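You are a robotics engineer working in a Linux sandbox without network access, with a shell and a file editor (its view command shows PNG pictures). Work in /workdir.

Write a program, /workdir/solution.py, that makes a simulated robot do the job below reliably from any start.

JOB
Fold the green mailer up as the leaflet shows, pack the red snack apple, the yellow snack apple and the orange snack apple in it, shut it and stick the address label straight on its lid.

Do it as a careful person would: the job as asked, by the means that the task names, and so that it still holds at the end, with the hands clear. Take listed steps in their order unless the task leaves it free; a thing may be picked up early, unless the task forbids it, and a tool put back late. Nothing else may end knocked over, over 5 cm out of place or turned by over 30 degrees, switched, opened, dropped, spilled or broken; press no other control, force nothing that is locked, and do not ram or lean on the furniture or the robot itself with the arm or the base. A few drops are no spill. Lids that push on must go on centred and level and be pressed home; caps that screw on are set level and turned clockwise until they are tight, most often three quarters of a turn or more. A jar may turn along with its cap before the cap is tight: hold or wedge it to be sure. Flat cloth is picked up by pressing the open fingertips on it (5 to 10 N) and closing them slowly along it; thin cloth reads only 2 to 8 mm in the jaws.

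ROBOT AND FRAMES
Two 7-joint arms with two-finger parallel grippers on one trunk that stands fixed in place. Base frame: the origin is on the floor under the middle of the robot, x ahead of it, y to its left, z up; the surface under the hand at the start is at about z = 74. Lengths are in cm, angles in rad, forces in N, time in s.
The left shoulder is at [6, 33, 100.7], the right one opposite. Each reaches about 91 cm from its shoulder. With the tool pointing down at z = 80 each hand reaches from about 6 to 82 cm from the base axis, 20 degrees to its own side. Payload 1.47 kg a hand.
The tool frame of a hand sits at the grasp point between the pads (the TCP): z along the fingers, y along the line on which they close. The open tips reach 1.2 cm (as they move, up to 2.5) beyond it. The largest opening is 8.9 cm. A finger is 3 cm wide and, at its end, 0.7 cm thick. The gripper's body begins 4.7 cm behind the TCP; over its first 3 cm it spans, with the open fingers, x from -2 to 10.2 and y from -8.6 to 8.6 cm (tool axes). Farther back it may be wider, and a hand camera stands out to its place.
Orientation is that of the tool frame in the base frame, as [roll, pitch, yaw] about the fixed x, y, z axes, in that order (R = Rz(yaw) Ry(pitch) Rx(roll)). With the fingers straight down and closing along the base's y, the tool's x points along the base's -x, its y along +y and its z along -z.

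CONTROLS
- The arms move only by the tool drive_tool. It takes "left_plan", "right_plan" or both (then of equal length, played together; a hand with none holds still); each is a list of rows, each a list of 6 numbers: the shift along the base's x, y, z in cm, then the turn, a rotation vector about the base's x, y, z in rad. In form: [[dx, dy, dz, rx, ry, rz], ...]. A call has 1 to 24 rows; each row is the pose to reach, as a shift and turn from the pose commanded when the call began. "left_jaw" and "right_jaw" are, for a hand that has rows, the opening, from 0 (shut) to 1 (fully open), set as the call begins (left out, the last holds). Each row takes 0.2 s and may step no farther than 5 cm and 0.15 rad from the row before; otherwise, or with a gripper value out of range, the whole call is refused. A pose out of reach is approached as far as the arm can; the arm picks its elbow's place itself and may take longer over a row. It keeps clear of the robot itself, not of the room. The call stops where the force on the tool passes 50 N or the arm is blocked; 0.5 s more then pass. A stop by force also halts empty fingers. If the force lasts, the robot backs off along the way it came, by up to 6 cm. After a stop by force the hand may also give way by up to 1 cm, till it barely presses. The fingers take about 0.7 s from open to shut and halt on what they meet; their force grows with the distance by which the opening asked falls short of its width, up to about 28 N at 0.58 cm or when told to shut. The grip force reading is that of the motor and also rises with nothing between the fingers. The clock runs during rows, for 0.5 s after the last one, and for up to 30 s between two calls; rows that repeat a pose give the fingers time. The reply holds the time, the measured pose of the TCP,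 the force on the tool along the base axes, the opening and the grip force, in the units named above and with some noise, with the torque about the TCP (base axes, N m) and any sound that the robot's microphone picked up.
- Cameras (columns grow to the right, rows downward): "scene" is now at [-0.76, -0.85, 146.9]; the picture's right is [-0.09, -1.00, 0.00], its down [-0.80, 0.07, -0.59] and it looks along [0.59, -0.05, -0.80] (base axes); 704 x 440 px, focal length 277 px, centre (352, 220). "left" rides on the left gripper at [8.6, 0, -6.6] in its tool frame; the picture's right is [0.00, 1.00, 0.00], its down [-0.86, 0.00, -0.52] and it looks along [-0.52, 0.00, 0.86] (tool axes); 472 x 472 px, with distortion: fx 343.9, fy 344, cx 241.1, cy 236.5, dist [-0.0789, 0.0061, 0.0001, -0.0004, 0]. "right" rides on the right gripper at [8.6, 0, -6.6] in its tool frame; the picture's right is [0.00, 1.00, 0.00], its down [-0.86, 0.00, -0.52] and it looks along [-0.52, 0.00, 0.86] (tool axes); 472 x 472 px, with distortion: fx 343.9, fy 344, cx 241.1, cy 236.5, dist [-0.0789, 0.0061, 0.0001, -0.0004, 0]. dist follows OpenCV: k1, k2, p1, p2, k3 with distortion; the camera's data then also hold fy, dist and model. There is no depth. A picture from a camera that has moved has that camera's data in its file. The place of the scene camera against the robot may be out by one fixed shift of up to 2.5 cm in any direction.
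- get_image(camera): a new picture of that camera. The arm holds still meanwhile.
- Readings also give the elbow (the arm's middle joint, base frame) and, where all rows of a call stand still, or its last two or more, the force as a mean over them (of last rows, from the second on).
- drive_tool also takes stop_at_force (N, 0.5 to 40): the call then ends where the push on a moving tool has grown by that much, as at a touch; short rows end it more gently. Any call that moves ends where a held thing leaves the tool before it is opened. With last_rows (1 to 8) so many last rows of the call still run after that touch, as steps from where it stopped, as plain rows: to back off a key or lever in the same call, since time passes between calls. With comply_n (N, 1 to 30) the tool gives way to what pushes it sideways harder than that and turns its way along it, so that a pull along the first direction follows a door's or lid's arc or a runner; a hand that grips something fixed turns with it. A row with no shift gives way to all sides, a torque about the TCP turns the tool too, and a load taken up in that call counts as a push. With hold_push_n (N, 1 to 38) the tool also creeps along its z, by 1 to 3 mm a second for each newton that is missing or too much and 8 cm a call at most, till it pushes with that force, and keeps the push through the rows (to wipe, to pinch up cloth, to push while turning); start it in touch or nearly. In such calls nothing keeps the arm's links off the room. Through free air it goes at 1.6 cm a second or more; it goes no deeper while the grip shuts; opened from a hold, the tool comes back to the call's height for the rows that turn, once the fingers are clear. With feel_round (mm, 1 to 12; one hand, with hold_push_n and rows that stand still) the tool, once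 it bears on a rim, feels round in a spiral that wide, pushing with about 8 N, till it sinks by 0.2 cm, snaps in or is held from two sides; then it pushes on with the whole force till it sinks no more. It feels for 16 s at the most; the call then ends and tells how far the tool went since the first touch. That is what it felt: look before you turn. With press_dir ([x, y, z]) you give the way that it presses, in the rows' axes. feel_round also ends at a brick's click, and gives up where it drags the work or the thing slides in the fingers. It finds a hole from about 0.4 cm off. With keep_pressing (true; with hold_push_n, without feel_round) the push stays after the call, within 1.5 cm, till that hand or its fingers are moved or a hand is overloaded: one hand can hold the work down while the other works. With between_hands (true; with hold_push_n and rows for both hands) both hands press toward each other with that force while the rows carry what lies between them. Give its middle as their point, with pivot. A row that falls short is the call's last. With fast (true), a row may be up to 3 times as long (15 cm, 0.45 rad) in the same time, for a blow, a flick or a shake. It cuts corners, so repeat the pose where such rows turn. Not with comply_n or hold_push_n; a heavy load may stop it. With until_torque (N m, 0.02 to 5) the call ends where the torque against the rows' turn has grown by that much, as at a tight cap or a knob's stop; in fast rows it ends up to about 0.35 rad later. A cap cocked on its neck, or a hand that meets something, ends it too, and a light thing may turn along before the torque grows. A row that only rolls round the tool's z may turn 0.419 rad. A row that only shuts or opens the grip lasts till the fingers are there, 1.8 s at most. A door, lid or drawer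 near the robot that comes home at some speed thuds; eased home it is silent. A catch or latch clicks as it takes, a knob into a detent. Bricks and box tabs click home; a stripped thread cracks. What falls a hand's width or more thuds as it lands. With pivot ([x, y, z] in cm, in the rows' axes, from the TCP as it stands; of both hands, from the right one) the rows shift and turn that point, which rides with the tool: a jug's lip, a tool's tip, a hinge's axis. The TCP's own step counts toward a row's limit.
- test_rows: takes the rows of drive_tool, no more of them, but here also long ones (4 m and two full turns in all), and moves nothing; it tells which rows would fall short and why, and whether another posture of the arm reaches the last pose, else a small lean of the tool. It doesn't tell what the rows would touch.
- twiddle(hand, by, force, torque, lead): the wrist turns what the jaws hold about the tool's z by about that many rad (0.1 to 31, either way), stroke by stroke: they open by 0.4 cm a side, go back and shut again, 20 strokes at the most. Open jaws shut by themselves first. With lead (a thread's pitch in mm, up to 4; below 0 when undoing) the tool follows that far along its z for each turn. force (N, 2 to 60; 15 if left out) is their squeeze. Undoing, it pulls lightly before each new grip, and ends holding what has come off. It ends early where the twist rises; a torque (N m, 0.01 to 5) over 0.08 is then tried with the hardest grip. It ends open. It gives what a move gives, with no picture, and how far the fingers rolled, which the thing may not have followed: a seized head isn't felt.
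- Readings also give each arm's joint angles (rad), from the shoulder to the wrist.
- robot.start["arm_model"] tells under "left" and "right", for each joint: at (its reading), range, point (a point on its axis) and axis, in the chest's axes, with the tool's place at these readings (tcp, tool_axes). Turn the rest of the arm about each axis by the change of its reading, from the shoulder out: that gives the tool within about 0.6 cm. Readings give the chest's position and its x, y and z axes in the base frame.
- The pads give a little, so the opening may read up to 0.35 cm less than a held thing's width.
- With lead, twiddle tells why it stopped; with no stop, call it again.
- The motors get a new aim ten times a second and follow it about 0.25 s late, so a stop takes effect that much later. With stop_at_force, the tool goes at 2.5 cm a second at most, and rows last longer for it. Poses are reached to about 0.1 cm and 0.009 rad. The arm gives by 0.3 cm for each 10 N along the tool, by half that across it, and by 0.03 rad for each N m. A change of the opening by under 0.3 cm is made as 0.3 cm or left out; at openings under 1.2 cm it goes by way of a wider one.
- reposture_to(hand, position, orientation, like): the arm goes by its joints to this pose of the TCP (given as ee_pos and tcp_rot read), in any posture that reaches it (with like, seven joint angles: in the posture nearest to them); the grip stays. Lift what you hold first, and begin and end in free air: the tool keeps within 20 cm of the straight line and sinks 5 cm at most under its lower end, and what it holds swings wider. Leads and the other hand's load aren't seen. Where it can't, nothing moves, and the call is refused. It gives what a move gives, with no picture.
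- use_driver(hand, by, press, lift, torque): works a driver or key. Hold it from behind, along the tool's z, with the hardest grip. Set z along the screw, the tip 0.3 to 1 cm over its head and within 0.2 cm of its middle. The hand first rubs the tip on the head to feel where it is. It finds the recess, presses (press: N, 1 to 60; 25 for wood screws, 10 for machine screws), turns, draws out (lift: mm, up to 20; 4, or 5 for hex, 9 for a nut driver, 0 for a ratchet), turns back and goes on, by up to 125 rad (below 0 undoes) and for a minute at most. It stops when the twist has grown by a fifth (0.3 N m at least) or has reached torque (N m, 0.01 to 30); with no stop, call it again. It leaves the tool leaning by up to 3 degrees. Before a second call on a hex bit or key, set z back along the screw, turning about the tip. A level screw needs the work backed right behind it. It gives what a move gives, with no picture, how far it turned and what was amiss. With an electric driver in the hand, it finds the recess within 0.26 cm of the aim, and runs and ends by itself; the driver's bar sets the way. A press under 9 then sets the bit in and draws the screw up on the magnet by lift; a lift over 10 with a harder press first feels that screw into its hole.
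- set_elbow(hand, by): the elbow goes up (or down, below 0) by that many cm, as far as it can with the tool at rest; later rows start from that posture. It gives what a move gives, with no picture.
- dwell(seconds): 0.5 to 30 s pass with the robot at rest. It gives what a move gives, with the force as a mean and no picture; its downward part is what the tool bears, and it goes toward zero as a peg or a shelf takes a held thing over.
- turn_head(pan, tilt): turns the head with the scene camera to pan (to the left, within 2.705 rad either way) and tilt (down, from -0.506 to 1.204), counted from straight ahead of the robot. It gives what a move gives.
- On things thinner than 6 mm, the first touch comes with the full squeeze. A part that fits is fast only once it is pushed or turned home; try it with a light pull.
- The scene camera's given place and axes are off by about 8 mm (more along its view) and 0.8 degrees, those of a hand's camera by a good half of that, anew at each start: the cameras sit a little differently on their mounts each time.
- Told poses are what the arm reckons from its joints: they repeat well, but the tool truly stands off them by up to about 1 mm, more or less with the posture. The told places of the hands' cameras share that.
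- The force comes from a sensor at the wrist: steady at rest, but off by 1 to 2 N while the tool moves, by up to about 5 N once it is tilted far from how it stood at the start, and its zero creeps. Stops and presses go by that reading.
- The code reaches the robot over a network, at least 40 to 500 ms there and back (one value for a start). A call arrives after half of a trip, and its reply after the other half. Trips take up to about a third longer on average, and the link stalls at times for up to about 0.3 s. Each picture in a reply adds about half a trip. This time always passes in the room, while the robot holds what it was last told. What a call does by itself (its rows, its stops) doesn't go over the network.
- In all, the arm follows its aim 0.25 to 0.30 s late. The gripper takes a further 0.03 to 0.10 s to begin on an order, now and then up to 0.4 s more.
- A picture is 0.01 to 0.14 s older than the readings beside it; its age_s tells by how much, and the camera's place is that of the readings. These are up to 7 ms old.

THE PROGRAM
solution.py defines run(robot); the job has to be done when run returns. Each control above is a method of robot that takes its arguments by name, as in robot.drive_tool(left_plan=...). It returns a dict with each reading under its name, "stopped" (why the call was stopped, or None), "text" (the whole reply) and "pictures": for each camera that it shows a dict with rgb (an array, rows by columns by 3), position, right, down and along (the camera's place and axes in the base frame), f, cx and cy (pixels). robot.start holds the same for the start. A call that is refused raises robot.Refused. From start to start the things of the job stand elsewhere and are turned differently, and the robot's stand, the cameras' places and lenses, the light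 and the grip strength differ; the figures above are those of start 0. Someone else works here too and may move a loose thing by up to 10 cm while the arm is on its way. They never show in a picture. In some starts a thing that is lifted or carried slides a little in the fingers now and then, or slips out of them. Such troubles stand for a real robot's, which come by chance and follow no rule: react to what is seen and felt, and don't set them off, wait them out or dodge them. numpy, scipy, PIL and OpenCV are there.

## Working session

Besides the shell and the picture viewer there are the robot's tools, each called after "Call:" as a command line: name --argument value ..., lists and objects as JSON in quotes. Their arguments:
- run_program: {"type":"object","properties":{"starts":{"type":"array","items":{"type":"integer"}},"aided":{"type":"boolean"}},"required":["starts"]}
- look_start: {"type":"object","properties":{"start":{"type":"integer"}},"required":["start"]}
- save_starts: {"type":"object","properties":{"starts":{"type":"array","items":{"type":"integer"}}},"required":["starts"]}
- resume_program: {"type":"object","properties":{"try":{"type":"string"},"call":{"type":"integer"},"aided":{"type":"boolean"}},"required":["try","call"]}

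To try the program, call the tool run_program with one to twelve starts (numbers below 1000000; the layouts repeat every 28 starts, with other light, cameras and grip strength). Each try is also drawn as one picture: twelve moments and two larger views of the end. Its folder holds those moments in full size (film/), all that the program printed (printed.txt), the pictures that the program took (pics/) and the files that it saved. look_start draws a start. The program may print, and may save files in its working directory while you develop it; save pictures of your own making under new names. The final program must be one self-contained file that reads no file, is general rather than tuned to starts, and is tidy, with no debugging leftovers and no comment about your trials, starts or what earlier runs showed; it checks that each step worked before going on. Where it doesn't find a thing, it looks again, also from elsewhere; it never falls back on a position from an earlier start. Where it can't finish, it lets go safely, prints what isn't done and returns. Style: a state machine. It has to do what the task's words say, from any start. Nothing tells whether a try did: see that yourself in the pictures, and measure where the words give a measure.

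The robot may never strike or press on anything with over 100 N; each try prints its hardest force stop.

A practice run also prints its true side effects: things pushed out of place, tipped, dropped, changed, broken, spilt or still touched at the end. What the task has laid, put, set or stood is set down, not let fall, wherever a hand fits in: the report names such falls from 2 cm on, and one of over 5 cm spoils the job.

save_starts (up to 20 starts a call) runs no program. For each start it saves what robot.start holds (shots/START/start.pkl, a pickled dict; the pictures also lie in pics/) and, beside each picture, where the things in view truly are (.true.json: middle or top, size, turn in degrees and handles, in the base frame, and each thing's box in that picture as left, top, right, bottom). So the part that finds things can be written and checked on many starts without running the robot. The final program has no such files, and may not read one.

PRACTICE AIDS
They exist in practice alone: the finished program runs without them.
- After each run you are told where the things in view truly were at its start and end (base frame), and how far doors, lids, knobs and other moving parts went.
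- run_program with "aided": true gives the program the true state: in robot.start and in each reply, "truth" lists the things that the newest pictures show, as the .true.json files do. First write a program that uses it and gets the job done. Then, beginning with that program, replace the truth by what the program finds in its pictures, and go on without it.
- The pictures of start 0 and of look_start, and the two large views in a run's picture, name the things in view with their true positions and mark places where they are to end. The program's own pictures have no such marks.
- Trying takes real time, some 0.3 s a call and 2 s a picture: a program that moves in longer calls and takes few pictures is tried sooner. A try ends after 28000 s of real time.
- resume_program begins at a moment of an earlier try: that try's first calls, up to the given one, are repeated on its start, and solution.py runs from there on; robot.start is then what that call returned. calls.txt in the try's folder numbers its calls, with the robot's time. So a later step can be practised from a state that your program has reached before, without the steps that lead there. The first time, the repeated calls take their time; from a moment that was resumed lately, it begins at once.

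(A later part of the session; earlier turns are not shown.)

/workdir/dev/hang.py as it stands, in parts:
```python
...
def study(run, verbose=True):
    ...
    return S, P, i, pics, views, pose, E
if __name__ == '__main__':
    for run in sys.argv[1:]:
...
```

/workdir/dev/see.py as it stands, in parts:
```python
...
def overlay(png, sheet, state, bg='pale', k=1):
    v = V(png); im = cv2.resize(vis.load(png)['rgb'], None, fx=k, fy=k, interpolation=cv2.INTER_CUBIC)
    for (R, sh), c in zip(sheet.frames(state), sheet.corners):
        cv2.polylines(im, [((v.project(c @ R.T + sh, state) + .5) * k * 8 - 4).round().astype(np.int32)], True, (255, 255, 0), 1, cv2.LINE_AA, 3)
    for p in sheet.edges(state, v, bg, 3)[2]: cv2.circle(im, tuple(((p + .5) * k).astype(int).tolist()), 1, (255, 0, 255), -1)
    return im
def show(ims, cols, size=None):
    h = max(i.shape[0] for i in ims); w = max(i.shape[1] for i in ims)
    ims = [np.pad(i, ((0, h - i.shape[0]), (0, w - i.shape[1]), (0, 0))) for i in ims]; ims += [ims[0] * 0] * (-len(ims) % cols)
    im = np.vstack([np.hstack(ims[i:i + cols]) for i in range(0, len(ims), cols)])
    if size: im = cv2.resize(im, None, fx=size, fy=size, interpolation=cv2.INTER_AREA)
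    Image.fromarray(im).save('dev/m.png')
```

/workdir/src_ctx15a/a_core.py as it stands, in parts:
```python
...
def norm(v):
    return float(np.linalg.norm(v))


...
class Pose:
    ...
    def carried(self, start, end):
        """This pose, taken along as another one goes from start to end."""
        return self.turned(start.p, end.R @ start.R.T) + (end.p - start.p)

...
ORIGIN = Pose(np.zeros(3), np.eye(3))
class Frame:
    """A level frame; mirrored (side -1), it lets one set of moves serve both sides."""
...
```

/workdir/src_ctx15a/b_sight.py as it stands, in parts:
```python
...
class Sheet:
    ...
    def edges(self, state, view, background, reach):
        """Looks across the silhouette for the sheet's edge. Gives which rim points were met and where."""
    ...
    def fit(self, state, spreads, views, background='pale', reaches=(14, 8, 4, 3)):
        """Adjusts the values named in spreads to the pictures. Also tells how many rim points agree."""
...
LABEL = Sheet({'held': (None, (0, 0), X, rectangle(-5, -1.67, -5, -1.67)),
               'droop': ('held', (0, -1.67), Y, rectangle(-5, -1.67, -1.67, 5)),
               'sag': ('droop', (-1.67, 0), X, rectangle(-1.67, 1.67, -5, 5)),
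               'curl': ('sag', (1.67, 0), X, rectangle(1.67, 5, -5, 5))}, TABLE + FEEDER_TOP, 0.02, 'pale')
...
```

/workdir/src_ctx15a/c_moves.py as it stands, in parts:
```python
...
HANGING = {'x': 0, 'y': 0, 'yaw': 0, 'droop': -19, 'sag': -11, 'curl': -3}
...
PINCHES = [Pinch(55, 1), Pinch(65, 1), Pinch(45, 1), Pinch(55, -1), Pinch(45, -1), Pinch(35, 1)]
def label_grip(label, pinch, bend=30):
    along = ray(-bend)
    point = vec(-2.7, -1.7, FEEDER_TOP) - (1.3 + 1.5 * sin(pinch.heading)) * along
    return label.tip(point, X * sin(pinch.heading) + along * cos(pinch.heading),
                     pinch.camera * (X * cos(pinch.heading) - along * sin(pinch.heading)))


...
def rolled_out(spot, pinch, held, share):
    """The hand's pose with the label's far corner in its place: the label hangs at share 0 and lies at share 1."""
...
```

```bash
cd /workdir && python3 - <<'EOF'
s = open('dev/hang.py').read()
s = s[:s.index("if __name__")] + '''
def pinch_of(pose):
    def err(pinch):
        h = rolled_out(Frame(0,0,0), pinch, HANGING, 0)
        return norm(Rotation.from_matrix(pose.R @ h.R.T).as_rotvec()[:2])
    return min(PINCHES, key=err)
def setup(run):
    S, P, i, pics, views, pose, E = study(run)
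    pinch = pinch_of(pose)
    root = ORIGIN.carried(label_grip(Frame(0,0,0), pinch, 0), pose)
    return S, P, i, pics, views, pose, pinch, root
SPREADS = {'x': 0.5, 'y': 0.5, 'yaw': 6, 'droop': 6, 'sag': 5, 'curl': 2}
if __name__ == '__main__':
    ims = []
    for run in sys.argv[1:]:
        S, P, i, pics, views, pose, pinch, root = setup(run)
        state, count = LABEL.fit({**S, **HANGING, 'root': root}, SPREADS, views, 'card', (24, 14, 8, 4, 3))
        print(run, pinch, len(pics), count, {k: round(state[k], 2) for k in HANGING}, [len(LABEL.edges(state, v, 'card', 3)[0]) for v in views])
        if len(sys.argv) <= 3:
            for p in pics: ims.append(overlay(p, LABEL, state, 'card', 2))
    if ims: show(ims, 2, 0.8)
'''
open('dev/hang.py','w').write(s)
EOF
python3 dev/hang.py $(cd runs; ls -d 068_start* 067_start17* 067_start18[016]); python3 dev/hang.py 068_start212
```

```text
067_start170 Pinch(heading=55, camera=-1) 4 71 {'x': np.float64(-0.0), 'y': np.float64(-0.27), 'yaw': np.float64(0.08), 'droop': np.float64(-23.08), 'sag': np.float64(-9.38), 'curl': np.float64(-2.7)} [27, 0, 27, 26]
067_start173 Pinch(heading=55, camera=-1) 4 68 {'x': np.float64(0.05), 'y': np.float64(0.05), 'yaw': np.float64(0.11), 'droop': np.float64(-22.43), 'sag': np.float64(-11.83), 'curl': np.float64(-3.19)} [25, 0, 25, 24]
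067_start176 Pinch(heading=45, camera=-1) 4 67 {'x': np.float64(0.29), 'y': np.float64(0.06), 'yaw': np.float64(0.8), 'droop': np.float64(-24.41), 'sag': np.float64(-10.8), 'curl': np.float64(-2.84)} [23, 0, 25, 26]
067_start177 Pinch(heading=55, camera=-1) 4 73 {'x': np.float64(-0.42), 'y': np.float64(0.15), 'yaw': np.float64(1.0), 'droop': np.float64(-23.07), 'sag': np.float64(-11.81), 'curl': np.float64(-3.06)} [22, 0, 28, 26]
067_start180 Pinch(heading=55, camera=-1) 4 70 {'x': np.float64(0.14), 'y': np.float64(-0.04), 'yaw': np.float64(-0.03), 'droop': np.float64(-22.93), 'sag': np.float64(-10.72), 'curl': np.float64(-3.01)} [27, 0, 25, 26]
067_start181 Pinch(heading=55, camera=-1) 4 71 {'x': np.float64(0.05), 'y': np.float64(-0.14), 'yaw': np.float64(-0.25), 'droop': np.float64(-22.12), 'sag': np.float64(-10.32), 'curl': np.float64(-2.94)} [26, 0, 25, 24]
067_start186 Pinch(heading=65, camera=1) 4 69 {'x': np.float64(0.07), 'y': np.float64(0.08), 'yaw': np.float64(0.69), 'droop': np.float64(-24.32), 'sag': np.float64(-11.14), 'curl': np.float64(-2.84)} [30, 0, 27, 25]
068_start197 Pinch(heading=55, camera=-1) 4 67 {'x': np.float64(-0.02), 'y': np.float64(-0.14), 'yaw': np.float64(-0.04), 'droop': np.float64(-22.97), 'sag': np.float64(-9.62), 'curl': np.float64(-2.65)} [26, 0, 27, 24]
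068_start200 Pinch(heading=55, camera=-1) 4 70 {'x': np.float64(-0.05), 'y': np.float64(-0.06), 'yaw': np.float64(0.49), 'droop': np.float64(-23.28), 'sag': np.float64(-11.13), 'curl': np.float64(-2.98)} [27, 0, 26, 25]
068_start202 Pinch(heading=55, camera=-1) 4 62 {'x': np.float64(0.12), 'y': np.float64(-0.11), 'yaw': np.float64(1.12), 'droop': np.float64(-24.6), 'sag': np.float64(-11.47), 'curl': np.float64(-3.02)} [26, 2, 26, 24]
068_start203 Pinch(heading=55, camera=-1) 4 66 {'x': np.float64(0.28), 'y': np.float64(-0.03), 'yaw': np.float64(0.33), 'droop': np.float64(-23.33), 'sag': np.float64(-10.46), 'curl': np.float64(-2.96)} [24, 0, 25, 25]
068_start207 Pinch(heading=55, camera=-1) 4 70 {'x': np.float64(-0.02), 'y': np.float64(-0.06), 'yaw': np.float64(0.33), 'droop': np.float64(-24.26), 'sag': np.float64(-10.45), 'curl': np.float64(-2.86)} [28, 0, 25, 25]
068_start211 Pinch(heading=55, camera=-1) 4 71 {'x': np.float64(-0.07), 'y': np.float64(-0.07), 'yaw': np.float64(0.36), 'droop': np.float64(-21.35), 'sag': np.float64(-11.6), 'curl': np.float64(-3.06)} [25, 0, 26, 24]
068_start212 Pinch(heading=65, camera=1) 4 74 {'x': np.float64(0.02), 'y': np.float64(-0.04), 'yaw': np.float64(0.26), 'droop': np.float64(-22.6), 'sag': np.float64(-10.31), 'curl': np.float64(-2.78)} [27, 0, 27, 25]
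068_start213 Pinch(heading=55, camera=-1) 4 66 {'x': np.float64(0.0), 'y': np.float64(0.13), 'yaw': np.float64(0.36), 'droop': np.float64(-22.31), 'sag': np.float64(-9.75), 'curl': np.float64(-2.91)} [23, 0, 26, 25]
068_start214 Pinch(heading=55, camera=-1) 4 69 {'x': np.float64(-0.0), 'y': np.float64(-0.24), 'yaw': np.float64(0.14), 'droop': np.float64(-22.97), 'sag': np.float64(-9.85), 'curl': np.float64(-2.81)} [23, 0, 29, 26]
068_start215 Pinch(heading=55, camera=-1) 4 76 {'x': np.float64(0.25), 'y': np.float64(-0.03), 'yaw': np.float64(0.52), 'droop': np.float64(-24.15), 'sag': np.float64(-11.4), 'curl': np.float64(-2.98)} [28, 0, 30, 24]
068_start221 Pinch(heading=55, camera=-1) 4 68 {'x': np.float64(0.15), 'y': np.float64(-0.01), 'yaw': np.float64(0.58), 'droop': np.float64(-25.4), 'sag': np.float64(-10.97), 'curl': np.float64(-2.8)} [25, 1, 25, 25]
068_start223 Pinch(heading=55, camera=-1) 4 67 {'x': np.float64(0.04), 'y': np.float64(0.05), 'yaw': np.float64(0.93), 'droop': np.float64(-24.5), 'sag': np.float64(-12.23), 'curl': np.float64(-3.05)} [24, 0, 26, 24]
068_start212 Pinch(heading=65, camera=1) 4 74 {'x': np.float64(0.02), 'y': np.float64(-0.04), 'yaw': np.float64(0.26), 'droop': np.float64(-22.6), 'sag': np.float64(-10.31), 'curl': np.float64(-2.78)} [27, 0, 27, 25]
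```

View /workdir/dev/m.png

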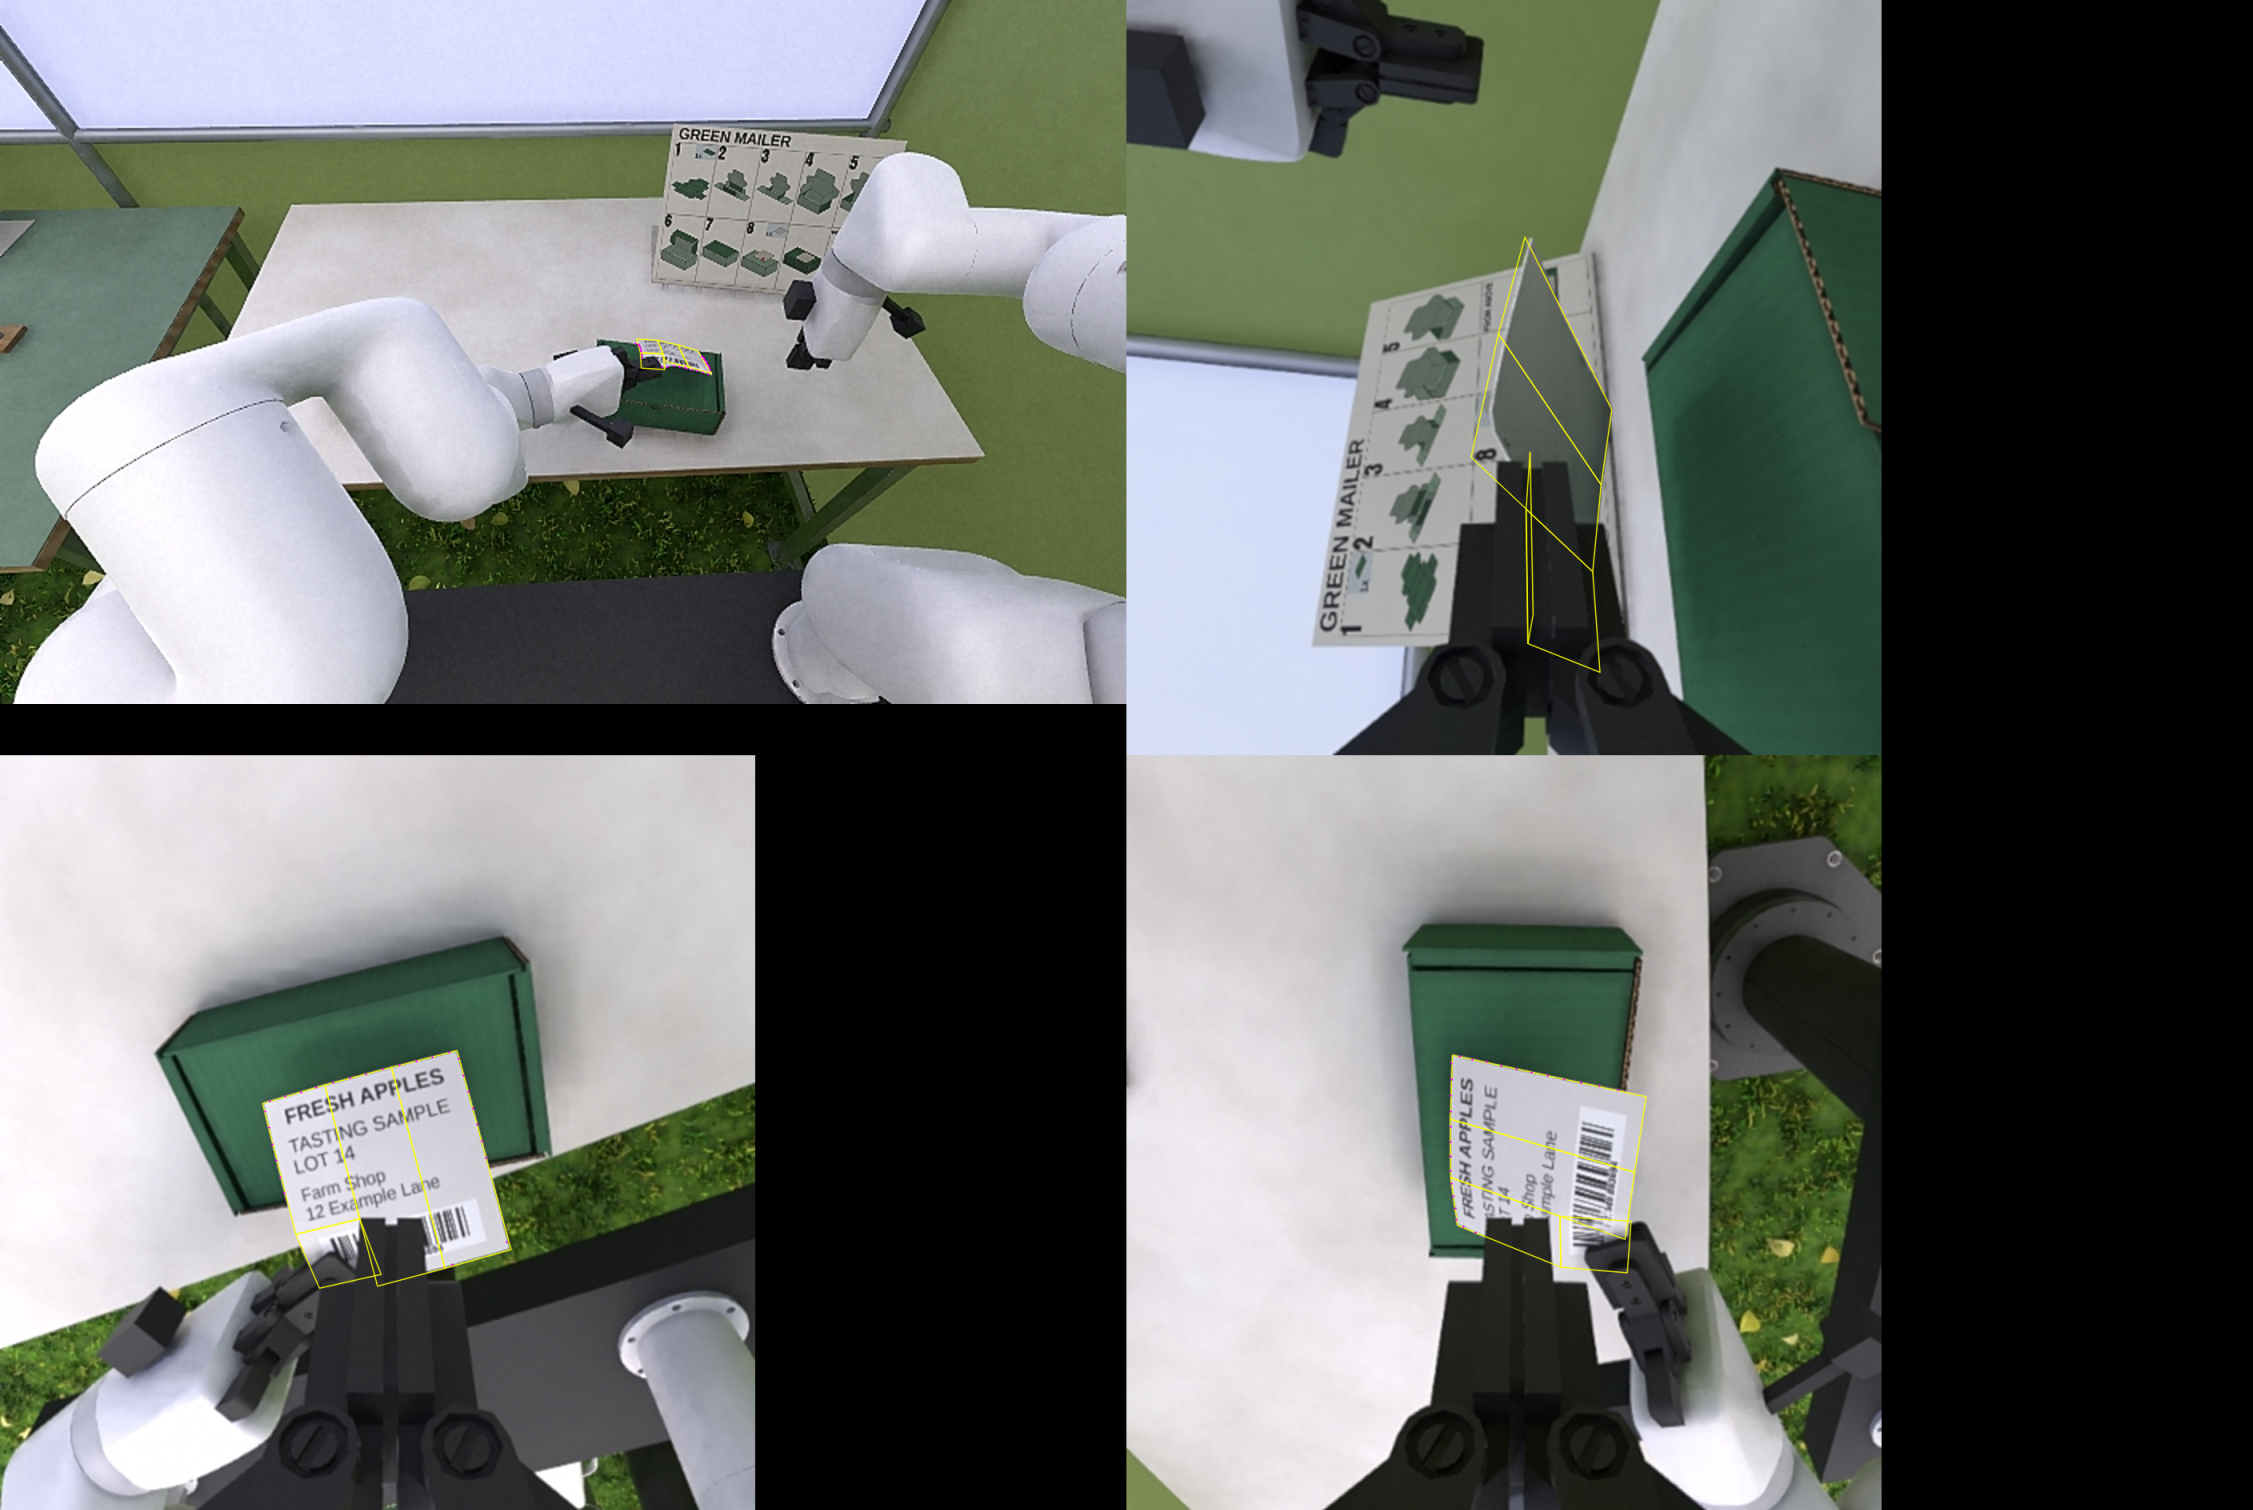

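```bash
cd /workdir && ls runs/068_start212/film; cat dev/skew.py; sed -n 140,433p src/a_core.py
```

```text
00_0s.png
01_124s.png
02_302s.png
03_425s.png
04_546s.png
05_602s.png
06_689s.png
07_764s.png
08_847s.png
09_883s.png
10_946s.png
11_989s.png
"""Independent measure of the label on the lid in the last right-hand picture: rectify on z=81, fit lines."""
import sys,glob; sys.path.insert(0,'dev')
from vis import *
from PIL import ImageDraw
tiles=[]
for r in sys.argv[2:]:
    c=load(sorted(glob.glob(r+'/pics/*_right.png'))[-1])
    t=(81-c['position'][2])/c['along'][2]; mid=c['position']+t*c['along']
    a=np.radians(-100); Xa=np.array([np.cos(a),np.sin(a),0]); Ya=np.array([-np.sin(a),np.cos(a),0])
    S=20
    us=np.arange(-16,14,1/S); vs=np.arange(13,-7,-1/S)
    im=rect(c,lambda U,V: mid+U[...,None]*Xa+V[...,None]*Ya,us,vs)
    red=cv2.GaussianBlur(im[...,0].astype(np.float32),(0,0),1.0)
    n,lab,st,ce=cv2.connectedComponentsWithStats((red>0.62*np.percentile(red,80)).astype(np.uint8))
    k=min((j for j in range(1,n)),key=lambda j:abs(st[j,2]-204)+abs(st[j,3]-204))
    x0,y0,w,h=st[k,:4]
    gy=np.gradient(red,axis=0)
    def line(xs,lo,hi,sign):
        ys=np.array([lo+np.argmax(sign*gy[lo:hi,x]) for x in xs]); p=np.array([0,np.median(ys)])
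        for tol in (8,4,2,1.5):
            ok=np.abs(np.polyval(p,xs)-ys)<tol; p=np.polyfit(xs[ok],ys[ok],1)
        return p
    pl=line(np.arange(x0+12,x0+w-12),y0-6,y0+12,1)
    pb=line(np.arange(x0-80,x0+w+35),max(y0-45,0),y0+6,-1)
    xm=x0+w/2; row=red[y0+40]; dark=np.flatnonzero(row<0.5*np.percentile(red,80))
    right=dark[(dark>x0+w)&(dark<x0+w+100)].max()
    print(r[5:],'skew %.1f deg'%np.degrees(np.arctan(pl[0])-np.arctan(pb[0])),'size %.1fx%.1f'%(w/S,h/S),
          'back margin %.2f'%((np.polyval(pl,xm)-np.polyval(pb,xm))/S),'to right end %.1f'%((right-x0-w)/S))
    T=Image.fromarray(im); d=ImageDraw.Draw(T)
    for p,col in ((pl,'red'),(pb,'blue')): d.line([(0,np.polyval(p,0)),(600,np.polyval(p,600))],fill=col)
    T=T.resize((330,220),Image.LANCZOS); ImageDraw.Draw(T).text((3,3),r[5:],fill=(255,0,0)); tiles.append(T)
W=Image.new('RGB',(330*4,220*((len(tiles)+3)//4)))
for k,T in enumerate(tiles): W.paste(T,(330*(k%4),220*(k//4)))
W.save(sys.argv[1])
        R = axes(self.along(*fingers), self.along(*camera))
        p = self.point(*point) - R[:, 2] * tip_reach(gap)
        if pad is not None:
            p -= R[:, 1] * np.sign(R[:, 1] @ self.along(*pad)) * gap / 2
        return Pose(p, R)

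    def touch(self, point, normal, fingers, camera):
        """The pose with the leading corner of the shut fingertips at a point of a face."""
        R = axes(fingers, camera)
        lead = R[:, :2] @ (vec(1.45, 0.7) * np.clip(8 * normal @ R[:, :2], -1, 1))
        return self.tip(vec(*point) + lead, fingers, camera)


# ---------------------------------------------------------------- the arms

@functools.lru_cache
def hand_shape(gap):
    """Points on the fingers, the camera and the wrist, in the tool frame."""
    reach, half = tip_reach(gap), gap / 2
    finger = [(half + 0.7, reach), (half + 1, reach - 2.5), (half + 2.2, reach - 4.3), (half + 3.7, reach - 5.8),
              (max(half + 4.1, 5.5), -7), (max(half + 2.5, 5.5), -9)]
    points = [(x, side * y, z) for x in (-1.6, 1.6) for side in (-1, 1) for y, z in finger]
    points += itertools.product((6.5, 10.2), (-2.3, 2.3), (-4.7, -7.4, -10))
    points += [(4.6 * cos(a), 4.6 * sin(a), z) for a in range(0, 360, 45) for z in range(-30, -9, 4)]
    return np.array(points)


def hand_points(pose, gap):
    return hand_shape(round(gap, 1)) @ pose.R.T + pose.p


class Kinematics:
    """Forward and inverse kinematics of one arm."""

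    def __init__(self, model, chest):
        self.at = np.array(model['at'])
        self.limits = np.array(model['range'])
        self.points = np.array(model['point']) + chest
        self.axes = np.array([unit(a) for a in model['axis']])
        self.tool = Pose(np.array(model['tcp']) + chest, np.array(model['tool_axes']).T)

    def chain(self, q):
        R, shift, points, joint_axes = np.eye(3), np.zeros(3), [], []
        for point, axis, turn in zip(self.points, self.axes, spin(self.axes * (q - self.at)[:, None])):
            points.append(R @ point + shift)
            joint_axes.append(R @ axis)
            shift = shift + R @ (point - turn @ point)
            R = R @ turn
        return Pose(R @ self.tool.p + shift, R @ self.tool.R), np.array(points), np.array(joint_axes)

    def refine(self, goal, q, rounds):
        """Damped steps toward the goal that also bring the elbow upright."""
        for left in range(rounds, -1, -1):
            now, points, joint_axes = self.chain(q)
            error = np.r_[(goal.p - now.p) / 30, turn_between(now.R, goal.R)]
            if left == 0:
                return q, norm(error)
            J = np.r_[np.cross(joint_axes, now.p - points).T / 30, joint_axes.T]
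            inverse = J.T @ np.linalg.inv(J @ J.T + 1e-3 * np.eye(6))
            upright = -0.4 * q[2] * np.eye(7)[2] * (left > 3)
            dq = inverse @ error + upright - inverse @ (J @ upright)
            q = q + dq / max(1, np.abs(dq).max() / 0.4)
            q[:6] = np.clip(q[:6], self.limits[:6, 0] + 0.03, self.limits[:6, 1] - 0.03)

    def posture(self, goal):
        """Joint angles at the goal with the elbow up and the wrist bent down, or None."""
        reach = goal.p - self.points[0]
        heading = math.atan2(reach[1], reach[0]) * self.axes[0][2]
        for roll in (0.0, 1.2, -1.2, 2.4, -2.4):
            q = vec(heading, 0.2, 0, 1.5, roll, 1.1, 0)
            twist = self.chain(q)[0].R.T @ goal.R
            q[6] = -math.atan2(twist[1, 0] - twist[0, 1], twist[0, 0] + twist[1, 1]) * np.sign(
                -self.axes[6] @ self.tool.R[:, 2])
            q, error = self.refine(goal, q, 22)
            if error < 5e-3 and q[5] > 0:
                q[6] = (q[6] + math.pi) % (2 * math.pi) - math.pi
                return q
        return None

    def passes(self, way, spare=0.13):
        """How many of these poses the arm gets through, with that much room left in its joints."""
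        q = self.posture(way[0])
        if q is None:
            return 0
        for count, (start, end) in enumerate(zip(way[:1] + way, way)):
            for pose in start.steps_to(end, 6, 0.25):
                q, error = self.refine(pose, q, 4)
                if error > 0.01 or q[3] < 0.72 or min(3.08 - q[3], q[5] - 0.02, *(3.05 - np.abs(q[[4, 6]]))) < spare:
                    return count
        return len(way)

    def follows(self, way, spare=0.13):
        return self.passes(way, spare) == len(way)


class Arm:
    """One arm: its readings, and the rows that take it somewhere."""

    def __init__(self, bot, name, model, chest):
        self.bot, self.name = bot, name
        self.side = 1 if name == 'right' else -1
        self.kinematics = Kinematics(model, chest)
        self.shoulder = self.kinematics.points[0]
        self.aim, self.jaw = self.pose, OPEN

    def reading(self, key):
        return np.array(self.bot.reply[f'{self.name}_{key}'], float)

    @property
    def pose(self):
        return Pose(self.reading('ee_pos'), Rotation.from_euler('xyz', self.reading('tcp_rot')).as_matrix())

    @property
    def joints(self):
        return self.reading('joint angles')

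    @property
    def force(self):
        return self.reading('wrist_force')

    @property
    def gap(self):
        return float(self.reading('finger_gap'))

    @property
    def tip(self):
        return self.pose.back(-tip_reach(self.gap)).p

    @property
    def twisted(self):
        """Whether the shoulder or the wrist has turned over, so that the arm no longer moves as rehearsed."""
        return abs(self.joints[2]) > 1.7 or self.joints[5] < -0.3

    @property
    def links(self):
        """Points along the arm, from its shoulder to its fingers."""
        joints = np.r_[self.kinematics.chain(self.joints)[1], [self.pose.back(5).p]]
        return np.concatenate([np.linspace(start, end, 8) for start, end in zip(joints, joints[1:])])

    def line(self, *way, step=3.0, turn=0.14):
        """Rows straight through the given poses."""
        rows = [self.aim]
        for pose in way:
            rows += rows[-1].steps_to(pose, step, turn)
        return rows[1:]

    def route(self, goal, *via):
        """Rows through free air: the TCP passes the via points while the joints turn evenly."""
        first, last = self.joints, self.kinematics.posture(goal)
        if last is None:
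            raise Trouble(f'the {self.name} arm cannot reach {goal.p.round()}')
        last[6] = np.clip(last[6], -3.0, 3.0)
        points = np.array([self.aim.p, *via, goal.p])
        run = np.r_[0, np.cumsum(np.linalg.norm(np.diff(points, axis=0), axis=1))]
        shares = np.linspace(0, 1, 61)
        turns = [self.kinematics.chain(first + s * (last - first))[0].R for s in shares]
        off_first, off_last = turn_between(turns[0], self.aim.R), turn_between(turns[-1], goal.R)
        dense = [Pose([np.interp(s * run[-1], run, points[:, i]) for i in range(3)],
                      spin((1 - s) * off_first + s * off_last) @ R) for s, R in zip(shares, turns)]
        cost = np.r_[0, np.cumsum([max(norm(b.p - a.p) / 4.8, norm(turn_between(a.R, b.R)) / 0.146) + 1e-9
                                   for a, b in zip(dense, dense[1:])])]
        rows = []
        for place in np.interp(np.linspace(0, cost[-1], math.ceil(cost[-1]) + 1)[1:], cost, np.arange(61)):
            i = min(int(place), 59)
            a, b, share = dense[i], dense[i + 1], place - i
            rows.append(Pose(a.p + share * (b.p - a.p), spin(share * turn_between(a.R, b.R)) @ a.R))
        return rows

    def free_route(self, goal, *via, gap=None):
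        """The route to a goal, or a detour where that would brush against something."""
        def room(poses):
            return self.bot.clearance(self, np.concatenate(
                [hand_points(pose, max(self.gap, gap or 0)) for pose in poses]))

        start, end = self.aim.p, goal.p
        outward = -self.side * Y
        shifts = [size * unit(way) for size in (6, 12, 18) for way in (UP, outward, -X, UP + outward, outward - X, X)]
        detours = [via] + [detour for shift in shifts
                           for detour in ([(start + end) / 2 + shift], [start + shift, end + shift])]
        enough, routes = min(2.5, room([self.aim, goal]) - 0.3), []
        for detour in detours:
            rows = self.route(goal, *detour)
            strain = leading(not self.kinematics.follows(rows[1:-1] or rows, spare) for spare in (0.13, 0.02))
            routes.append((min(room(rows), enough) - 20 * strain, rows))
            if routes[-1][0] >= enough:
                break
        return max(routes, key=lambda route: route[0])[1]

    def move(self, *way, gap=None, step=3.0, turn=0.14, **options):
        return self.bot.play({self: self.line(*way, step=step, turn=turn)}, {self: gap}, **options)

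    def travel(self, goal, *via, gap=None):
        self.mind_elbow()
        self.bot.travel({self: self.free_route(goal, *via, gap=gap)}, gap)

    def swing_to(self, goal):
        """Goes to a pose by the joints, and so brings the elbow upright and the wrist down."""
        self.bot.reply = self.bot.ask('reposture_to', hand=self.name, position=goal.p.tolist(),
                                      orientation=Rotation.from_matrix(goal.R).as_euler('xyz').tolist(),
                                      like=self.kinematics.posture(goal).tolist())
        for arm in self.bot.arms:
            arm.aim = arm.pose

    def raise_elbow(self, by=8):
        """Brings an elbow that has wandered to the side upright again."""
        _, lift, roll = self.joints[:3]
        if abs(math.sin(lift) * math.sin(roll)) > 0.2:
            with contextlib.suppress(self.bot.robot.Refused):
                self.bot.reply = self.bot.ask('set_elbow', hand=self.name, by=by)
                self.aim = self.pose

    def mind_elbow(self):
        """Keeps the elbow away from the wall."""
        if self.bot.clearance(self, self.reading('elbow')[None]) < 20:
            self.raise_elbow(20)

    def grip(self, gap):
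        return self.bot.play({self: [self.aim]}, {self: gap})

    def press(self, pose, force):
        """Sets the fingertips down at a pose and bears on them with that force."""
        self.move(pose + 0.5 * UP)
        idle = self.force[2]
        self.move(pose + -0.2 * UP, step=0.25)
        self.bear(idle + force)

    def bear(self, force):
        """Goes down or up a little till the upward force on the tool reads about so much."""
        for _ in range(5):
            miss = force - self.force[2]
            if abs(miss) < 2.5:
                return
            self.move(self.aim + -UP * np.clip(miss / 32, -0.3, 0.3))


class Bot:
    """Both arms, played together."""

    def __init__(self, robot, clearance):
        self.robot, self.reply, self.clearance, self.clicks = robot, robot.start, clearance, 0
        chest = np.array(robot.start['chest position'])
        self.left, self.right = self.arms = [
            Arm(self, name, robot.start['arm_model'][name], chest) for name in ('left', 'right')]

    def other(self, arm):
        return self.left if arm is self.right else self.right

    def ask(self, control, **arguments):
        """Uses a control, and listens for the clicks of the mailer's tabs."""
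        reply = getattr(self.robot, control)(**arguments)
        self.clicks += reply['text'].partition('heard:')[2].split('\n')[0].count('click')
        return reply

    def play(self, plans, gaps=None, **options):
        """Runs the rows, and tells whether a touch that was asked for ended them. Any other stop is trouble,
        unless card has only sprung out of open jaws, or an arm that touches nothing has lagged at its goal."""
        count = max(map(len, plans.values()))
        plans = {arm: (plan + plan[-1:] * count)[:count] for arm, plan in plans.items()}
        call = dict(options)
        for arm, plan in plans.items():
            call[f'{arm.name}_plan'] = [np.r_[pose.p - arm.aim.p, turn_between(arm.aim.R, pose.R)].tolist()
                                        for pose in plan[:24]]
            if gaps and gaps.get(arm) is not None:
                arm.jaw = gaps[arm]
                call[f'{arm.name}_jaw'] = min(1.0, arm.jaw / OPEN)
        self.reply = self.ask('drive_tool', **call)
        stopped, done = self.reply['stopped'] or '', min(count, 24)
        short = [arm.name for arm, plan in plans.items() if not arm.pose.near(plan[done - 1], 2.0, 0.1)]
        for arm in self.arms if stopped else plans:
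            arm.aim = arm.pose if stopped or short else plans[arm][done - 1]
        named = [arm for arm in self.arms if f'{arm.name} hand' in stopped] or plans
        sprung = 'left the tool' in stopped and all(arm.jaw > 1 for arm in named)
        lagged = 'blocked' in stopped and not short and all(norm(arm.force) < 8 for arm in named)
        if sprung and (row := re.search(r'row (\d+)', stopped)):
            done = min(int(row[1]), done)
            return self.play({arm: arm.line(plan[done - 1]) + plan[done:] for arm, plan in plans.items()},
                             gaps, **options)
        if stopped and 'stop_at_force' in options and not re.search('limit|blocked|left the tool', stopped):
            return True
        if short or stopped and not (sprung or lagged):
            raise Trouble(stopped or f'the {short[0]} arm fell short')
        return done < count and self.play(
            {arm: arm.line(plan[done], step=4.9, turn=0.149) + plan[done + 1:] for arm, plan in plans.items()},
            **options)

    def travel(self, plans, gap=None):
        """Runs rows through free air, and there makes up for what stops have shifted the arms' aims."""
        self.play(plans, dict.fromkeys(plans, gap))
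        if any(norm(arm.pose.p - arm.aim.p) > 0.15 for arm in plans):
            self.reply = self.ask('dwell', seconds=0.5)
            for arm in plans:
                arm.aim = arm.pose
        for arm in plans:
            arm.mind_elbow()
```

```bash
cd /workdir && sed -n 36,382p src/d_plan.py
```

```text
def aside(arm):
    """Out of the way of the work and of the head's view."""
    return Pose((37, -38 * arm.side, 115), axes(-UP, X))


def turning_place(arm):
    """A pose in free air at which the upper arm stands upright, so that the shoulder can turn."""
    return aside(arm) + 15 * X


def apart(first, second):
    return cKDTree(first).query(second)[0].min()


def viewpoint(arm, room, target, heading, height):
    """A pose from which the hand's camera looks down at a target from about that side, or None."""
    for drop, turn in itertools.product((0, 4, 8), (0, 20, -20, 40, -40)):
        side = vec(cos(heading + turn), sin(heading + turn), 0) * vec(1, -arm.side, 0)
        pose = Pose(target + (height - drop) * (UP + 0.6 * side) - 4.6 * side, axes(-UP, side))
        if room.clearance(hand_points(pose, OPEN)) > 5 and arm.kinematics.follows([pose]):
            return pose
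    return None


class Understudy:
    """Stands in for an arm while work is rehearsed, and notes where the hand would go."""

    force = np.zeros(3)

    def __init__(self, arm):
        self.side, self.shoulder, self.kinematics = arm.side, arm.shoulder, arm.kinematics
        self.aim, self.gap, self.ways, self.points = None, 0.0, [], []

    def travel(self, goal, *via, gap=None):
        self.aim = goal
        self.ways.append([])
        self.move(goal, gap=gap)

    def move(self, *way, gap=None, **options):
        self.grip(gap)
        for pose in way:
            self.points += [hand_points(step, self.gap) for step in self.aim.steps_to(pose, 2, 0.2)]
            self.ways[-1].append(pose)
            self.aim = pose

    def grip(self, gap):
        self.gap = self.gap if gap is None else gap

    def press(self, pose, force):
        self.move(pose)

    def bear(self, force):
        pass

    def raise_elbow(self):
        pass


class Rehearsal:
    """The room and the reach that a piece of work takes, wherever the mailer lies."""

    def __init__(self, work, hand, other, shape):
        self.hand, self.arms, box = hand, [Understudy(hand), Understudy(other)], Frame(0, 0, 0)
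        work(*self.arms, box)
        self.mailer = box.local(MAILER.surface(placed(shape, box)))
        points = box.local(np.concatenate([points for arm in self.arms for points in arm.points]))
        self.points = np.r_[self.mailer, np.unique((points * 1.5).round(), axis=0) / 1.5]

    def footprint(self, box):
        return self.points @ box.R.T + box.origin

    def within_reach(self, box, spare):
        shift = vec(box.x, box.y, 0)
        return all(arm.kinematics.follows([pose.turned(TABLE * UP, box.R) + shift for pose in way], spare)
                   for arm in self.arms for way in arm.ways)


def holding(work, back, hand_over=False):
    """The work of one hand, together with the other one's hold on the lid, which it may take over afterward."""
    def both(hand, holder, box):
        for arm in (holder, hand) if hand_over else (holder,):
            poise_at_lid(arm, box, back, 0)
            grip_lid(arm, box, back, 0)
        work(hand, holder, box)
    return both


def back_wall_work(hand, helper, blank):
    poise_at_tuck(hand, helper, blank)
    get_under_tuck(hand, helper, blank, 4.8)
    sweep_back_wall(hand, helper, blank)


def front_wall_work(hand, helper, blank):
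    pin_base(helper, blank, 2.5)
    raise_front_wall(hand, blank)
    poise_at_front_wall(hand, blank)
    fold_front_wall(hand, helper, blank, 26)
    holder = hand if hand.side < 0 else helper
    poise_at_lid(holder, blank, BACK_UP['back'], 0)
    grip_lid(holder, blank, BACK_UP['back'], 0)


def ear_work(hand, holder, box):
    fold_ears(hand, box, BACK_UP['back'])


def flap_work(hand, holder, box):
    nudge_front_wall(hand, box, 86)
    raise_side(hand, holder, box, box, 60, 0)


def latch_work(hand, holder, box):
    latch_side(hand, box, False)


def side_work(hand, holder, box):
    flap_work(hand, holder, box)
    latch_work(hand, holder, box)


def packing_work(hand, holder, box):
    for slot in SLOTS:
        hand.travel(over_slot(box, slot), gap=OPEN)
        hand.move(slot_pose(box, slot))


def closing_work(hand, other, box):
    fold_wing(hand, box)
    grip_wing(hand, box)
    fold_wing(other, box)
    fold_tuck(other, box)
    crease_lid(hand, box)
    square_wing(other, box)
    shut_lid(hand, other, box, backstop(other, box))


def sticking_work(hand, helper, box, pinch):
    hover_label(hand, label_spot(box), pinch)
    lay_label(hand, helper, label_spot(box), pinch, HANGING)
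    smooth_label(helper, label_spot(box))


def label_work(pinch):
    def work(hand, other, box):
        closing_work(hand, other, box)
        for turn in (-3, 3):
            sticking_work(other, hand, Frame(box.x, box.y, box.yaw + turn), pinch)
    return work


class Plan:
    """Where the mailer is to lie for each stage, so that the arms reach it and touch nothing else."""

    def __init__(self, bot, room):
        self.bot, self.room, self.stations, self.hands, self.zones = bot, room, {}, {}, {'slide': None}
        self.lay_out('slide', None)

    def lay_out(self, stage, box):
        """Plans the stages from this one on, for a mailer that lies there now."""
        left, right = self.bot.arms
        self.done = list(itertools.takewhile(lambda name: name != stage, self.zones))
        self.last, self.shape = box, {}
        self.add('back wall', self.edge_places(), (back_wall_work, right, 0), (back_wall_work, left, 6))
        self.shape.update(BACK_UP)
        self.add('front wall', self.edge_places(), (front_wall_work, left, 0), (front_wall_work, right, 3))
        self.shape.update(FRONT_UP)
        for hand in (right, left):
            self.add(f'{hand.name} ears', self.work_places(hand), (holding(ear_work, 54, hand is right), hand, 0))
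            self.shape.update(ears_in(hand.side))
        for hand in (left, right):
            self.add(f'{hand.name} flap', self.work_places(hand), (holding(side_work, self.shape['back']), hand, 0),
                     (holding(flap_work, self.shape['back']), hand, 12))
            self.shape.update(raised(hand.side), back=88)
            self.add(f'{hand.name} latch', self.work_places(hand), (holding(latch_work, 88, hand is left), hand, 0))
            self.shape.update(latched(hand.side))
        self.add('pack', self.work_places(right), (holding(packing_work, 88), right, 0))
        self.add('close', self.work_places(None, -100), *[
            (holding(label_work(pinch), 88), right, 4 * rank) for rank, pinch in enumerate(self.pinches()[:3])])

    def edge_places(self):
        """Places with the front wall beyond the table's edge, each with how ill it suits."""
        return [(Frame(self.room.edge(y) + inset, y, -90), 0.3 * abs(y) + 2 * abs(inset - 8))
                for y in range(-34, 9, 2) for inset in (8, 7, 6, 5)]

    def work_places(self, hand, best_yaw=-90):
        middle = -4.5 + 4.5 * hand.side if hand else -5
        nearest = self.room.edge(0) + 7.5
        return [(Frame(x, y, yaw), 0.6 * abs(x - 48) + 0.2 * abs(y - middle) + 0.4 * abs(yaw - best_yaw))
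                for x in sorted({max(x, nearest) for x in (39, 42, 45, 48, 51, 54)})
                for y in range(-40, 11, 2) for yaw in (-90, -100, -80, -110, -70)]

    def add(self, stage, places, *ways):
        """Picks the best place, and the best of the ways to do a stage: its work, its hand and a handicap."""
        if stage in self.done:
            return
        choices = []
        for work, hand, handicap in ways:
            rehearsal = Rehearsal(work, hand, self.bot.other(hand), self.shape)
            for box, cost in places:
                room = self.room.clearance(rehearsal.footprint(box))
                if room > 0:
                    shift = 0 if self.last is None or box.near(self.last, 0.1, 0.1) else 3
                    cramped = max(0, 2.5 - room) * (2 if room >= MARGIN else 100)
                    choices += [(handicap + cost + shift + cramped + strain, rehearsal, box, spare)
                                for strain, spare in ((0, 0.13), (5, 0.05))]
        for _, rehearsal, box, spare in sorted(choices, key=lambda choice: choice[0]):
            way = [frame.point(0, 0, 0) + rehearsal.mailer @ frame.R.T for frame in blend(self.last or box, box)]
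            if self.room.clearance(np.concatenate(way)) >= MARGIN / 2 and rehearsal.within_reach(box, spare):
                self.stations[stage], self.hands[stage], self.last = box, rehearsal.hand, box
                self.zones[stage] = low_part(np.concatenate([rehearsal.footprint(box), *way]))
                return
        raise Trouble(f'there is no room for the {stage}')

    def pinches(self, box=None):
        """The ways to pinch the label that the left arm reaches at the feeder and over the box, the easiest first."""
        def strain(pinch):
            hand, helper = Understudy(self.bot.left), Understudy(self.bot.right)
            poise_at_label(hand, self.room.feeder, pinch)
            peel_label(hand, self.room.feeder, pinch)
            if box:
                sticking_work(hand, helper, box, pinch)
            return leading(not all(hand.kinematics.follows(way, spare) for way in hand.ways)
                           for spare in (0.15, 0.09, 0.03))

        strains = {pinch: strain(pinch) for pinch in PINCHES}
        if min(strains.values()) == 3:
            raise Trouble('the label is out of reach')
        return sorted((pinch for pinch in PINCHES if strains[pinch] < 3), key=strains.get)

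    def slide(self, blank):
        """Finds strokes that bring the flat blank to the table's edge."""
        enough = min(MARGIN, self.room.clearance(swept([blank])) - 0.3)
        for way in self.ways_to_edge(blank, enough):
            if self.room.clearance(swept(way)) >= enough and (strokes := self.strokes_along(way)):
                hands = [hand_points(in_notch(finger, frame, 1), 0)
                         for fingers, frames in strokes for finger in fingers for frame in frames]
                self.zones['slide'] = low_part(np.concatenate([swept(way), *hands]))
                return strokes
        raise Trouble('there is no room to turn the blank')

    def ways_to_edge(self, blank, enough):
        """Straight ways, ways with a turn in a free place, and at last winding ones."""
        goal, edge = self.stations['back wall'], self.room.edge(0)
        turn = signed(goal.yaw - blank.yaw)
        ends = [Frame(goal.x, goal.y, blank.yaw + way) for way in (turn, turn - math.copysign(360, turn))
                if abs(way) < 250]
        places = list(itertools.product(np.arange(edge + 8, edge + 33, 3), range(-30, 13, 3)))
        yield from sorted([blend(blank, end) for end in ends] + [
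            blend(blank, around(*place, blank.yaw), around(*place, end.yaw), end)
            for end in ends for place in places], key=len)
        for turn, end in itertools.product((3, 1.5, 4.5, 2), ends):
            yield from self.winding_way(blank, end, enough, vec(0.84, 0.84, turn))

    def winding_way(self, blank, end, enough, step):
        """Searches step by step, in x, y and yaw, for a way out of a tight spot."""
        first, last = (vec(*frame.point(*PIVOT)[:2], frame.yaw) for frame in (blank, end))
        queue, seen = [(0, 0, (0, 0, 0), [])], set()
        while queue and len(seen) < 20000:
            _, cost, cell, way = heapq.heappop(queue)
            way = way + [around(*(first + step * cell))]
            if (room := self.room.clearance(swept(way[-1:]))) < enough:
                continue
            if np.abs((last - first) / step - cell).max() < 1:
                yield way + [end]
                return
            for move in itertools.product((-1, 0, 1), repeat=3):
                if (ahead := tuple(np.add(cell, move))) not in seen:
                    seen.add(ahead)
                    spent = cost + norm(move) + 0.5 * max(0, 3 - room)
                    heapq.heappush(queue, (spent + 2 * norm((last - first) / step - ahead), spent, ahead, way))

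    def strokes_along(self, way):
        """Splits a way into stretches, each with a pair of fingers that can steer the blank along it."""
        strokes = []
        while len(way) > 1:
            lasts = functools.cache(functools.partial(self.steers, way))
            pairs = [[Finger(arm, *notch, camera * notch[1]) for arm, notch, camera in zip(arms, cage, cameras)]
                     for cage in CAGES for arms in itertools.permutations(self.bot.arms)
                     for cameras in itertools.product((1, -1), repeat=2)]
            count, fingers = 0, None
            for pair in pairs:
                if count < len(way) and min(map(lasts, pair)) > count:
                    clear = leading(hands_apart(pair, frame) for frame in way[:min(map(lasts, pair))])
                    count, fingers = max((count, fingers), (clear, pair), key=lambda choice: choice[0])
            if count < min(4, len(way)):
                return None
            strokes.append((fingers, way[:count]))
            way = way[count - 1:]
        return strokes

    def steers(self, way, finger):
        """For how many frames of a way a finger can stay in its notch. Once off the table, it has to stay off."""
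        inside = np.array([in_notch(finger, frame).p[0] for frame in way]) - self.room.edge(0)
        least = np.minimum.accumulate(inside)
        clear = leading(min(self.room.clearance(hand_points(in_notch(finger, frame, out), 0)) for out in (0, 1))
                        >= MARGIN / 2 for frame in way[:leading((least > -0.5) | (inside < least + 0.3))])
        return clear and finger.arm.kinematics.passes([in_notch(finger, frame, 0.8, 8) for frame in way[:clear]])

    def free_stages(self, apple, stage):
        """For how many stages from this one on an apple is out of the way."""
        stages = list(self.zones)
        return leading(self.zones[name].query(apple)[0] > APPLE + 1.5 for name in stages[stages.index(stage):])

    def parking_places(self, apple, others, stage):
        """Free places on the table, first those that are near and stay out of the way the longest."""
        places, shoulder = [], self.bot.right.shoulder[:2]
        for x, y in itertools.product(np.arange(5, 50, 2), np.arange(5, 110, 2)):
            place = vec(self.room.edge(apple[1]) + x, self.room.right + y)
            reach, stages = norm(place - shoulder), self.free_stages(place, stage)
            if (stages and 28 < reach < 70 and all(norm(place - other) > 8 for other in others)
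                    and self.room.clearance(vec(*place, TABLE + APPLE)[None]) > 6):
                crowded = max(0, 7 - min(x, y)) + max(0, reach - 60) + max(0, 7 - self.zones[stage].query(place)[0])
                places.append((norm(place - apple) + 4 * crowded - 30 * stages, place))
        return [place for _, place in sorted(places, key=lambda choice: choice[0])]


def low_part(points):
    """What would meet an apple on the table, seen from above."""
    return cKDTree(points[points[:, 2] < TABLE + 2 * APPLE + 1.5, :2])


def swept(way):
    return np.concatenate([FLAT @ frame.R.T + frame.origin for frame in way])


def around(x, y, yaw):
    """The blank's frame with the middle of the sheet at a point."""
    return Frame(*Frame(x, y, yaw).point(*-PIVOT)[:2], yaw)


def blend(*frames):
    """Small steps through these frames, turning about the middle of the sheet."""
    way = [frames[0]]
    for start, end in zip(frames, frames[1:]):
        first, last = (vec(*frame.point(*PIVOT)[:2], frame.yaw) for frame in (start, end))
        count = math.ceil(max(norm((last - first)[:2]) / 1.2, abs(last[2] - first[2]) / 3) - 1e-6)
        way += [around(*step) for step in np.linspace(first, last, count + 1)[1:]]
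    return way


def hands_apart(fingers, blank):
    """Whether the hands, and the arms seen from above, keep clear of each other."""
    poses = [in_notch(finger, blank) for finger in fingers]
    arms = [np.linspace(finger.arm.shoulder, pose.p, 15)[:, :2] for finger, pose in zip(fingers, poses)]
    return apart(*arms) > 17 and apart(*(hand_points(pose, 0) for pose in poses)) > 8
```

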